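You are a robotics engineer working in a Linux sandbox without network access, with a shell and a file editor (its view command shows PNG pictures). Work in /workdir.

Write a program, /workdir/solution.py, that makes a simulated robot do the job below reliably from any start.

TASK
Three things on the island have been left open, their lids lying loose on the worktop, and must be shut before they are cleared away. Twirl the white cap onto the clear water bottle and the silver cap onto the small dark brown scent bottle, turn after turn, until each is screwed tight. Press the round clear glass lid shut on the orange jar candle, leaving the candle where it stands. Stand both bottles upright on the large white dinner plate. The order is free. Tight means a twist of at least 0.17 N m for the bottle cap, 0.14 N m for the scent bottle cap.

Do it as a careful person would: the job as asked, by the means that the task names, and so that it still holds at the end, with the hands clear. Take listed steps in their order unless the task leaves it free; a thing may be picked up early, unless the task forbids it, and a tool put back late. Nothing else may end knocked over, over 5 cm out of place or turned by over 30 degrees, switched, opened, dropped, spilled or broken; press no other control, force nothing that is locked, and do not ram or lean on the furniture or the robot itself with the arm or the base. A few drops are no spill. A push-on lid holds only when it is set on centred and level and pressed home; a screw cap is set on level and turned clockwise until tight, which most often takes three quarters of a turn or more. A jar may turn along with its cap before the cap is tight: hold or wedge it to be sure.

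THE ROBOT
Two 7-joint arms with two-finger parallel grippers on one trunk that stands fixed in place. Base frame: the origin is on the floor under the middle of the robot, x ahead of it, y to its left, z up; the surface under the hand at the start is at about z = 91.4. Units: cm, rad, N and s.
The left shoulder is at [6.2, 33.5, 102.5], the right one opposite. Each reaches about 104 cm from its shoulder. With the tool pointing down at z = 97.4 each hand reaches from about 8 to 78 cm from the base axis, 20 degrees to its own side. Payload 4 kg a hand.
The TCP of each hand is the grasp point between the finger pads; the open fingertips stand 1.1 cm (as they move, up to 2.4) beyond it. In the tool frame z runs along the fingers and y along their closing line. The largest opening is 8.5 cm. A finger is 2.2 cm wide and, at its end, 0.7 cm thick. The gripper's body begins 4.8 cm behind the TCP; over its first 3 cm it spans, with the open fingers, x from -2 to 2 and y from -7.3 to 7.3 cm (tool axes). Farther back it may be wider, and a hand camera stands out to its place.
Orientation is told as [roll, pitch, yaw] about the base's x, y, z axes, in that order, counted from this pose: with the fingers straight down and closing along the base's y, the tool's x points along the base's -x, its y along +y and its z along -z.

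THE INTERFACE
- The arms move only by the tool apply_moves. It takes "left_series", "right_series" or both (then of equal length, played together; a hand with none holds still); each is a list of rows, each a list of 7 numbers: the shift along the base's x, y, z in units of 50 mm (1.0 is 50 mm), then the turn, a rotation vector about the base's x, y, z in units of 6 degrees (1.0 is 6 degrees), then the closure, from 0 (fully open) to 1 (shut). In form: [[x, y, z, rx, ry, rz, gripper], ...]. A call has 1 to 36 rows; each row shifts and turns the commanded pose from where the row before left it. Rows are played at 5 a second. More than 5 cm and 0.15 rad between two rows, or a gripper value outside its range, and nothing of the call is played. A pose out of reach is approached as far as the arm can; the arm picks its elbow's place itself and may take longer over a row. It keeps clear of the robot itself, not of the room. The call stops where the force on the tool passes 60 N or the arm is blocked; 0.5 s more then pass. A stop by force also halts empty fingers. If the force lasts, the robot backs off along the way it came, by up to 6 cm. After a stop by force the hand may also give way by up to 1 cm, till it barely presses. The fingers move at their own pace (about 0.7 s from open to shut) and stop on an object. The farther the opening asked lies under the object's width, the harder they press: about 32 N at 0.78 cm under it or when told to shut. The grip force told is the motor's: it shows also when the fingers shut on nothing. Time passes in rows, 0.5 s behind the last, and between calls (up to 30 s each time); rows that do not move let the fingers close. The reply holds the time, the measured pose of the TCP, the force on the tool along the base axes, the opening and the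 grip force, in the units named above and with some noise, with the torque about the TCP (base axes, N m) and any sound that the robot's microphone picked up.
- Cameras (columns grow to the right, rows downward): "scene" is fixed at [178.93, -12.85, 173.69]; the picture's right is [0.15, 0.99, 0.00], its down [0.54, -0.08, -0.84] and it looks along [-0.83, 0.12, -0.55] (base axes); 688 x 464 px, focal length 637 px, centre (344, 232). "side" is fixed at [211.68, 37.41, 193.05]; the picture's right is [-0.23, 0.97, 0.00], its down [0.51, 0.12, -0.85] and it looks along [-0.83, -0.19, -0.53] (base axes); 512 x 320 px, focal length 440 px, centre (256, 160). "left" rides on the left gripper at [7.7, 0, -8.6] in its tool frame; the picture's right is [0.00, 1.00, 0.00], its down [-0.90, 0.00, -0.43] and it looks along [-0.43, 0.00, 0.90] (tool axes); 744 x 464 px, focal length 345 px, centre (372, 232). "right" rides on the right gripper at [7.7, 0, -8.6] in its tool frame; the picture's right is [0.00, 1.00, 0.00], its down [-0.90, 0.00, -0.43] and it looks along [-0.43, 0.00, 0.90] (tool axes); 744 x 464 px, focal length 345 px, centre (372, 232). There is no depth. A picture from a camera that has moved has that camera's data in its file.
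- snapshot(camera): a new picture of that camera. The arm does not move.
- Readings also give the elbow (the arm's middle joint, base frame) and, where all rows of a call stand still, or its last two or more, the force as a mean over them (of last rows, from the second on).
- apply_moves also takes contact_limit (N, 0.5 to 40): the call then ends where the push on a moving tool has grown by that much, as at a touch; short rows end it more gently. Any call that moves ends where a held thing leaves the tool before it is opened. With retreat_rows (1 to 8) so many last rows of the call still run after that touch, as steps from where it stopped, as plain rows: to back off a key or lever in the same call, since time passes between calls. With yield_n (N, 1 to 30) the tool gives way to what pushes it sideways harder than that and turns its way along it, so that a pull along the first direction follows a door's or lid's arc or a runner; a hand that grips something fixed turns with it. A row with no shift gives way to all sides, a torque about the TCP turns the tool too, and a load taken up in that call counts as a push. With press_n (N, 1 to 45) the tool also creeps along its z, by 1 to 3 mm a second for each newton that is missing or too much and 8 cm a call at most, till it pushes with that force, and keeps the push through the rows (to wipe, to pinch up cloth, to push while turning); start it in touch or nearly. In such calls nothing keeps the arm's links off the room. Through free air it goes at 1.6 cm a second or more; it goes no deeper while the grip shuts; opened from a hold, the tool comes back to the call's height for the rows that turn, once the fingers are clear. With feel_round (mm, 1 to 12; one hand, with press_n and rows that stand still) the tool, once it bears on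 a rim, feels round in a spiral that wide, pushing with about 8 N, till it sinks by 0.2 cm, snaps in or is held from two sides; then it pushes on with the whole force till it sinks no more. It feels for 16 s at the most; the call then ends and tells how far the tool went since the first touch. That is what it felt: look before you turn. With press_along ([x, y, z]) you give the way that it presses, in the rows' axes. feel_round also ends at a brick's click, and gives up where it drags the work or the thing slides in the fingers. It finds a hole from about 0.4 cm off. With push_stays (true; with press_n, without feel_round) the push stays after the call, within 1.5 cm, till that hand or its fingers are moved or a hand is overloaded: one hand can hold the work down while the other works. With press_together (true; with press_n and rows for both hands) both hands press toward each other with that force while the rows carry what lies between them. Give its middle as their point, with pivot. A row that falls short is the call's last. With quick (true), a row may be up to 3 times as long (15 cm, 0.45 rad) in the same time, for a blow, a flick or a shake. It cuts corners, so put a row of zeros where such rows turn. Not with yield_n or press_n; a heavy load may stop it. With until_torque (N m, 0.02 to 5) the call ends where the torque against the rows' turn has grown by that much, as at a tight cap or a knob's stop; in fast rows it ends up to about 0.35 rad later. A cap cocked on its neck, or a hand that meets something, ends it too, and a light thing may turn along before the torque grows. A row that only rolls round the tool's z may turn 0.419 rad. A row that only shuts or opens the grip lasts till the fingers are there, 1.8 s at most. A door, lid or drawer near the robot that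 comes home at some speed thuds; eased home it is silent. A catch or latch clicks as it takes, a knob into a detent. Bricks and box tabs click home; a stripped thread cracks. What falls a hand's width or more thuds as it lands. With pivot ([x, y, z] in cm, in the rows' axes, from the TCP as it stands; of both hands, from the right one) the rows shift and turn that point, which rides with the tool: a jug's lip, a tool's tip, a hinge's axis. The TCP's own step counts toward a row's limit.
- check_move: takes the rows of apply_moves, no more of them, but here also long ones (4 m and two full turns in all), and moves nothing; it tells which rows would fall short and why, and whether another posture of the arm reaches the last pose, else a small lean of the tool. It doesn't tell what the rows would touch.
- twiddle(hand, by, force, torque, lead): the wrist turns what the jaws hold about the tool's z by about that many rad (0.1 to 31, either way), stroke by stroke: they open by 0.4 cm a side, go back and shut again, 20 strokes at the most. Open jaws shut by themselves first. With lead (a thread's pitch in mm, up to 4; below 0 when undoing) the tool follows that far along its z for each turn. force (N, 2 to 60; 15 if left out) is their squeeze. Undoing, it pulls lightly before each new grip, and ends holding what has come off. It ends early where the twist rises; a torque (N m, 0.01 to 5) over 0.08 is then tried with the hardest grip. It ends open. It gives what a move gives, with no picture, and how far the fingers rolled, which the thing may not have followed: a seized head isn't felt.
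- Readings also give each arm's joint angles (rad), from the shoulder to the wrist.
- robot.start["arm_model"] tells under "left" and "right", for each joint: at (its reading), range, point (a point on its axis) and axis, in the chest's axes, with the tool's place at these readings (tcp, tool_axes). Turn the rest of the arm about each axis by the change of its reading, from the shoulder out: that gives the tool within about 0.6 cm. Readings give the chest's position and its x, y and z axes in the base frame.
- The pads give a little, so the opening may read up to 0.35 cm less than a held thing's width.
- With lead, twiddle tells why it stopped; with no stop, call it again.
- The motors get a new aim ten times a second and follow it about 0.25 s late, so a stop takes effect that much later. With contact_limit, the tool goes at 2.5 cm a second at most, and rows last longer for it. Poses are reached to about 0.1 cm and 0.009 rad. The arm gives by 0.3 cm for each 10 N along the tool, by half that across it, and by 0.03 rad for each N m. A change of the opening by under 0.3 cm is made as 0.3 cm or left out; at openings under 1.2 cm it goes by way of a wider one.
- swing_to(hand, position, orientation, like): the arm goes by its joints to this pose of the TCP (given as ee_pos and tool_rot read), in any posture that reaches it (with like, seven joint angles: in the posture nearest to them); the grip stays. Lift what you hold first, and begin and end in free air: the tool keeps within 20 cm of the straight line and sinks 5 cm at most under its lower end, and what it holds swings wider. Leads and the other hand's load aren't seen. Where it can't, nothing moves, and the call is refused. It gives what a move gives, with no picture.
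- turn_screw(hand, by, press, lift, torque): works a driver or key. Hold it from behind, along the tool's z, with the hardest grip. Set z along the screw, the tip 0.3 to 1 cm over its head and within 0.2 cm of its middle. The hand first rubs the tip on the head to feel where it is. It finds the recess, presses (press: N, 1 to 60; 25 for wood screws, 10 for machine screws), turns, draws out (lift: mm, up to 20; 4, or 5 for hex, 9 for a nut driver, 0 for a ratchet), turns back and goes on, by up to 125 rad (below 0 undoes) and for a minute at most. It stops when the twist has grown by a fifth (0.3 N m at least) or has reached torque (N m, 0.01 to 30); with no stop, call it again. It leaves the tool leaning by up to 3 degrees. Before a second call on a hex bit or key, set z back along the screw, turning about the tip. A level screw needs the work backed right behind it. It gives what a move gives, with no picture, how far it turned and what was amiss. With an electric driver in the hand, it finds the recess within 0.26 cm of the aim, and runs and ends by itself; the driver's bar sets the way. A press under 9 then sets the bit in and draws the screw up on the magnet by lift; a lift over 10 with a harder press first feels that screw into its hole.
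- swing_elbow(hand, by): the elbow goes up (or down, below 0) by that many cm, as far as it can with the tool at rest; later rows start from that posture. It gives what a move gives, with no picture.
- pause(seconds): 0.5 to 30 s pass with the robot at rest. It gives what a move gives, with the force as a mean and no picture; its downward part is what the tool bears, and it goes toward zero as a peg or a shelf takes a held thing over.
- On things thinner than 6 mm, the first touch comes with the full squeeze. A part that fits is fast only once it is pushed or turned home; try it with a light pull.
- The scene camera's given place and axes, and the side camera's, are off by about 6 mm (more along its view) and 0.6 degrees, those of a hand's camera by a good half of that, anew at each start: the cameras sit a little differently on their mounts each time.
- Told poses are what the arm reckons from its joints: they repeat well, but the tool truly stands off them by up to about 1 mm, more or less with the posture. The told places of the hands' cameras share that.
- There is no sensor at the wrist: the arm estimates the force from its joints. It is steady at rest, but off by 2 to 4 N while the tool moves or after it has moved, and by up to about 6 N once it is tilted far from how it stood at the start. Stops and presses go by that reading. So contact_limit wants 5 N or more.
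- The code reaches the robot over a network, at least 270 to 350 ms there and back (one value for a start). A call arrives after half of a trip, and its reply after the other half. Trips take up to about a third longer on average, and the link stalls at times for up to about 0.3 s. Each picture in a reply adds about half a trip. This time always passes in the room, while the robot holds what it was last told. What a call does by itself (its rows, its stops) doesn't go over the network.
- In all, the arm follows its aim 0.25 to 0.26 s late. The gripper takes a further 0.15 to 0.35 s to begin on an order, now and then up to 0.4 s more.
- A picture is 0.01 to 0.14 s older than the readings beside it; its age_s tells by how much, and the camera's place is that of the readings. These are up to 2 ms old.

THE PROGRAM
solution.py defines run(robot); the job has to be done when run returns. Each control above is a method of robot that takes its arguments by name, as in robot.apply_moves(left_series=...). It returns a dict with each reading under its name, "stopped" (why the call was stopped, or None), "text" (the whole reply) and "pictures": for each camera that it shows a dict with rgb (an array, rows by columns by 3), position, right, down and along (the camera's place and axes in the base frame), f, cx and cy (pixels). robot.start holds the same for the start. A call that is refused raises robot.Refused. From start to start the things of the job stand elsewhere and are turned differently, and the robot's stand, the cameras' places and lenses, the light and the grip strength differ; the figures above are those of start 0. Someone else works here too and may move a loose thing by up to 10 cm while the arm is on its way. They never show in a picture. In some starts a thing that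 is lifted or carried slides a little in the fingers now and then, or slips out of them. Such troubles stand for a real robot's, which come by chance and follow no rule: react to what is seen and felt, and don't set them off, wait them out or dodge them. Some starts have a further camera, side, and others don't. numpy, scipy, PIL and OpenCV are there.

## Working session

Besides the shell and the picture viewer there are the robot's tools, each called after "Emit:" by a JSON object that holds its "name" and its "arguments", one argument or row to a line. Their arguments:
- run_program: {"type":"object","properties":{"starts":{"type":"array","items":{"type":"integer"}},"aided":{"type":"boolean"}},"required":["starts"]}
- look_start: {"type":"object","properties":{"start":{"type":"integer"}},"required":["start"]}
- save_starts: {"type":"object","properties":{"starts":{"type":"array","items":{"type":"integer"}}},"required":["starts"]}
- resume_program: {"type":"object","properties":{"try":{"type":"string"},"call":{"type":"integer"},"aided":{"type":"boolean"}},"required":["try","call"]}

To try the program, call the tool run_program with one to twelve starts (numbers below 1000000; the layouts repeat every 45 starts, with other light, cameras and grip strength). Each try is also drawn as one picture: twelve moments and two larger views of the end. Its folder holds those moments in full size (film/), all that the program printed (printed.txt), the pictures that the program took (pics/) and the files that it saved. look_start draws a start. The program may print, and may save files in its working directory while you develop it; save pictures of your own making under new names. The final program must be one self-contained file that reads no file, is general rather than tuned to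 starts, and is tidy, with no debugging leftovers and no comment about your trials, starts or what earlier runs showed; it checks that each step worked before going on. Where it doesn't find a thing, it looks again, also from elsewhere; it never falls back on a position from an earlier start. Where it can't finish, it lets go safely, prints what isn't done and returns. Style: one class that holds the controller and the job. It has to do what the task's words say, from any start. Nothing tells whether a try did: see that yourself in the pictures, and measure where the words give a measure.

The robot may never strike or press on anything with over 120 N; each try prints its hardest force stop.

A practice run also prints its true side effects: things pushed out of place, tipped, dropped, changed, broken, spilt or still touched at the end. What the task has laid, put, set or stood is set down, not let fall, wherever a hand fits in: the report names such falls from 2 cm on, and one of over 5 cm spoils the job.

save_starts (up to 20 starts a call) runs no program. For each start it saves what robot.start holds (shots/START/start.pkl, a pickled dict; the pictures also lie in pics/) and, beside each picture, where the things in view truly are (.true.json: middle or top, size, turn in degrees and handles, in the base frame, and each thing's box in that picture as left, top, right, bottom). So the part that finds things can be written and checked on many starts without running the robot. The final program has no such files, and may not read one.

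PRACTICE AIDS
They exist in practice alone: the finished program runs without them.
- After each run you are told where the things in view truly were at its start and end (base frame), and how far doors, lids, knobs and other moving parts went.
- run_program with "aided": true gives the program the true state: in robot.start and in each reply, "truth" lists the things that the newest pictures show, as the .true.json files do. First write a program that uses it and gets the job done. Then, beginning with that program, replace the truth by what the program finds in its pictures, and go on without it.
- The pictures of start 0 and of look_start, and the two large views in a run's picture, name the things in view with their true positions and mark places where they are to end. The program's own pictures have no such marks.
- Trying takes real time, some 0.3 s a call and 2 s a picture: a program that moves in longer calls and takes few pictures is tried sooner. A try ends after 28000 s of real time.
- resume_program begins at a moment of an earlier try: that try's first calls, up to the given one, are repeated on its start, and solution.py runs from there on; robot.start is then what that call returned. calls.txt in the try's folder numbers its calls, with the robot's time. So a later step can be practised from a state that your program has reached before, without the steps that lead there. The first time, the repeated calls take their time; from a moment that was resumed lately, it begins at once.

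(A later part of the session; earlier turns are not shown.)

View /workdir/view/a.png

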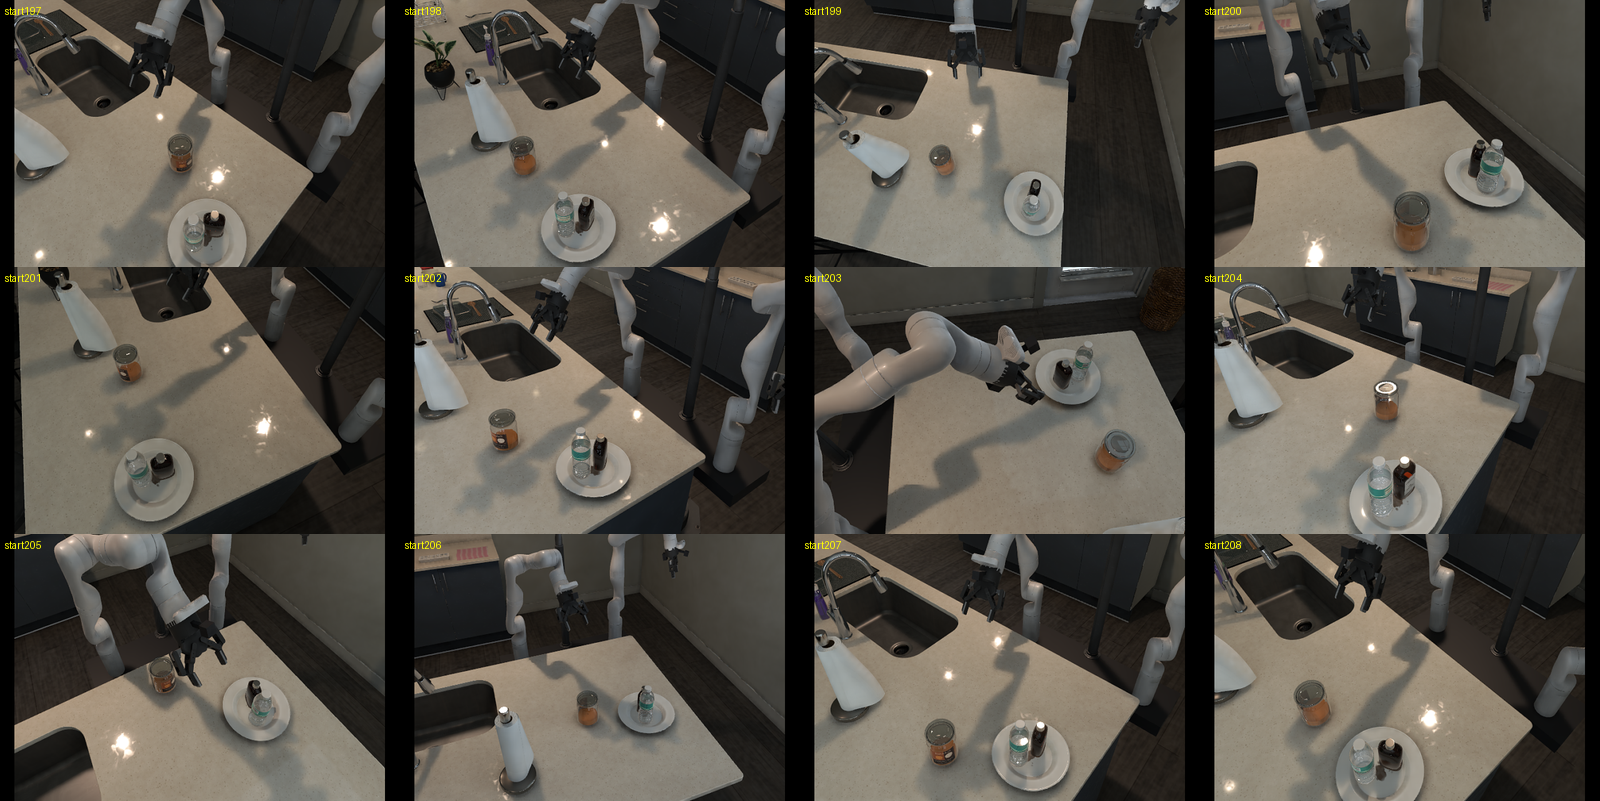

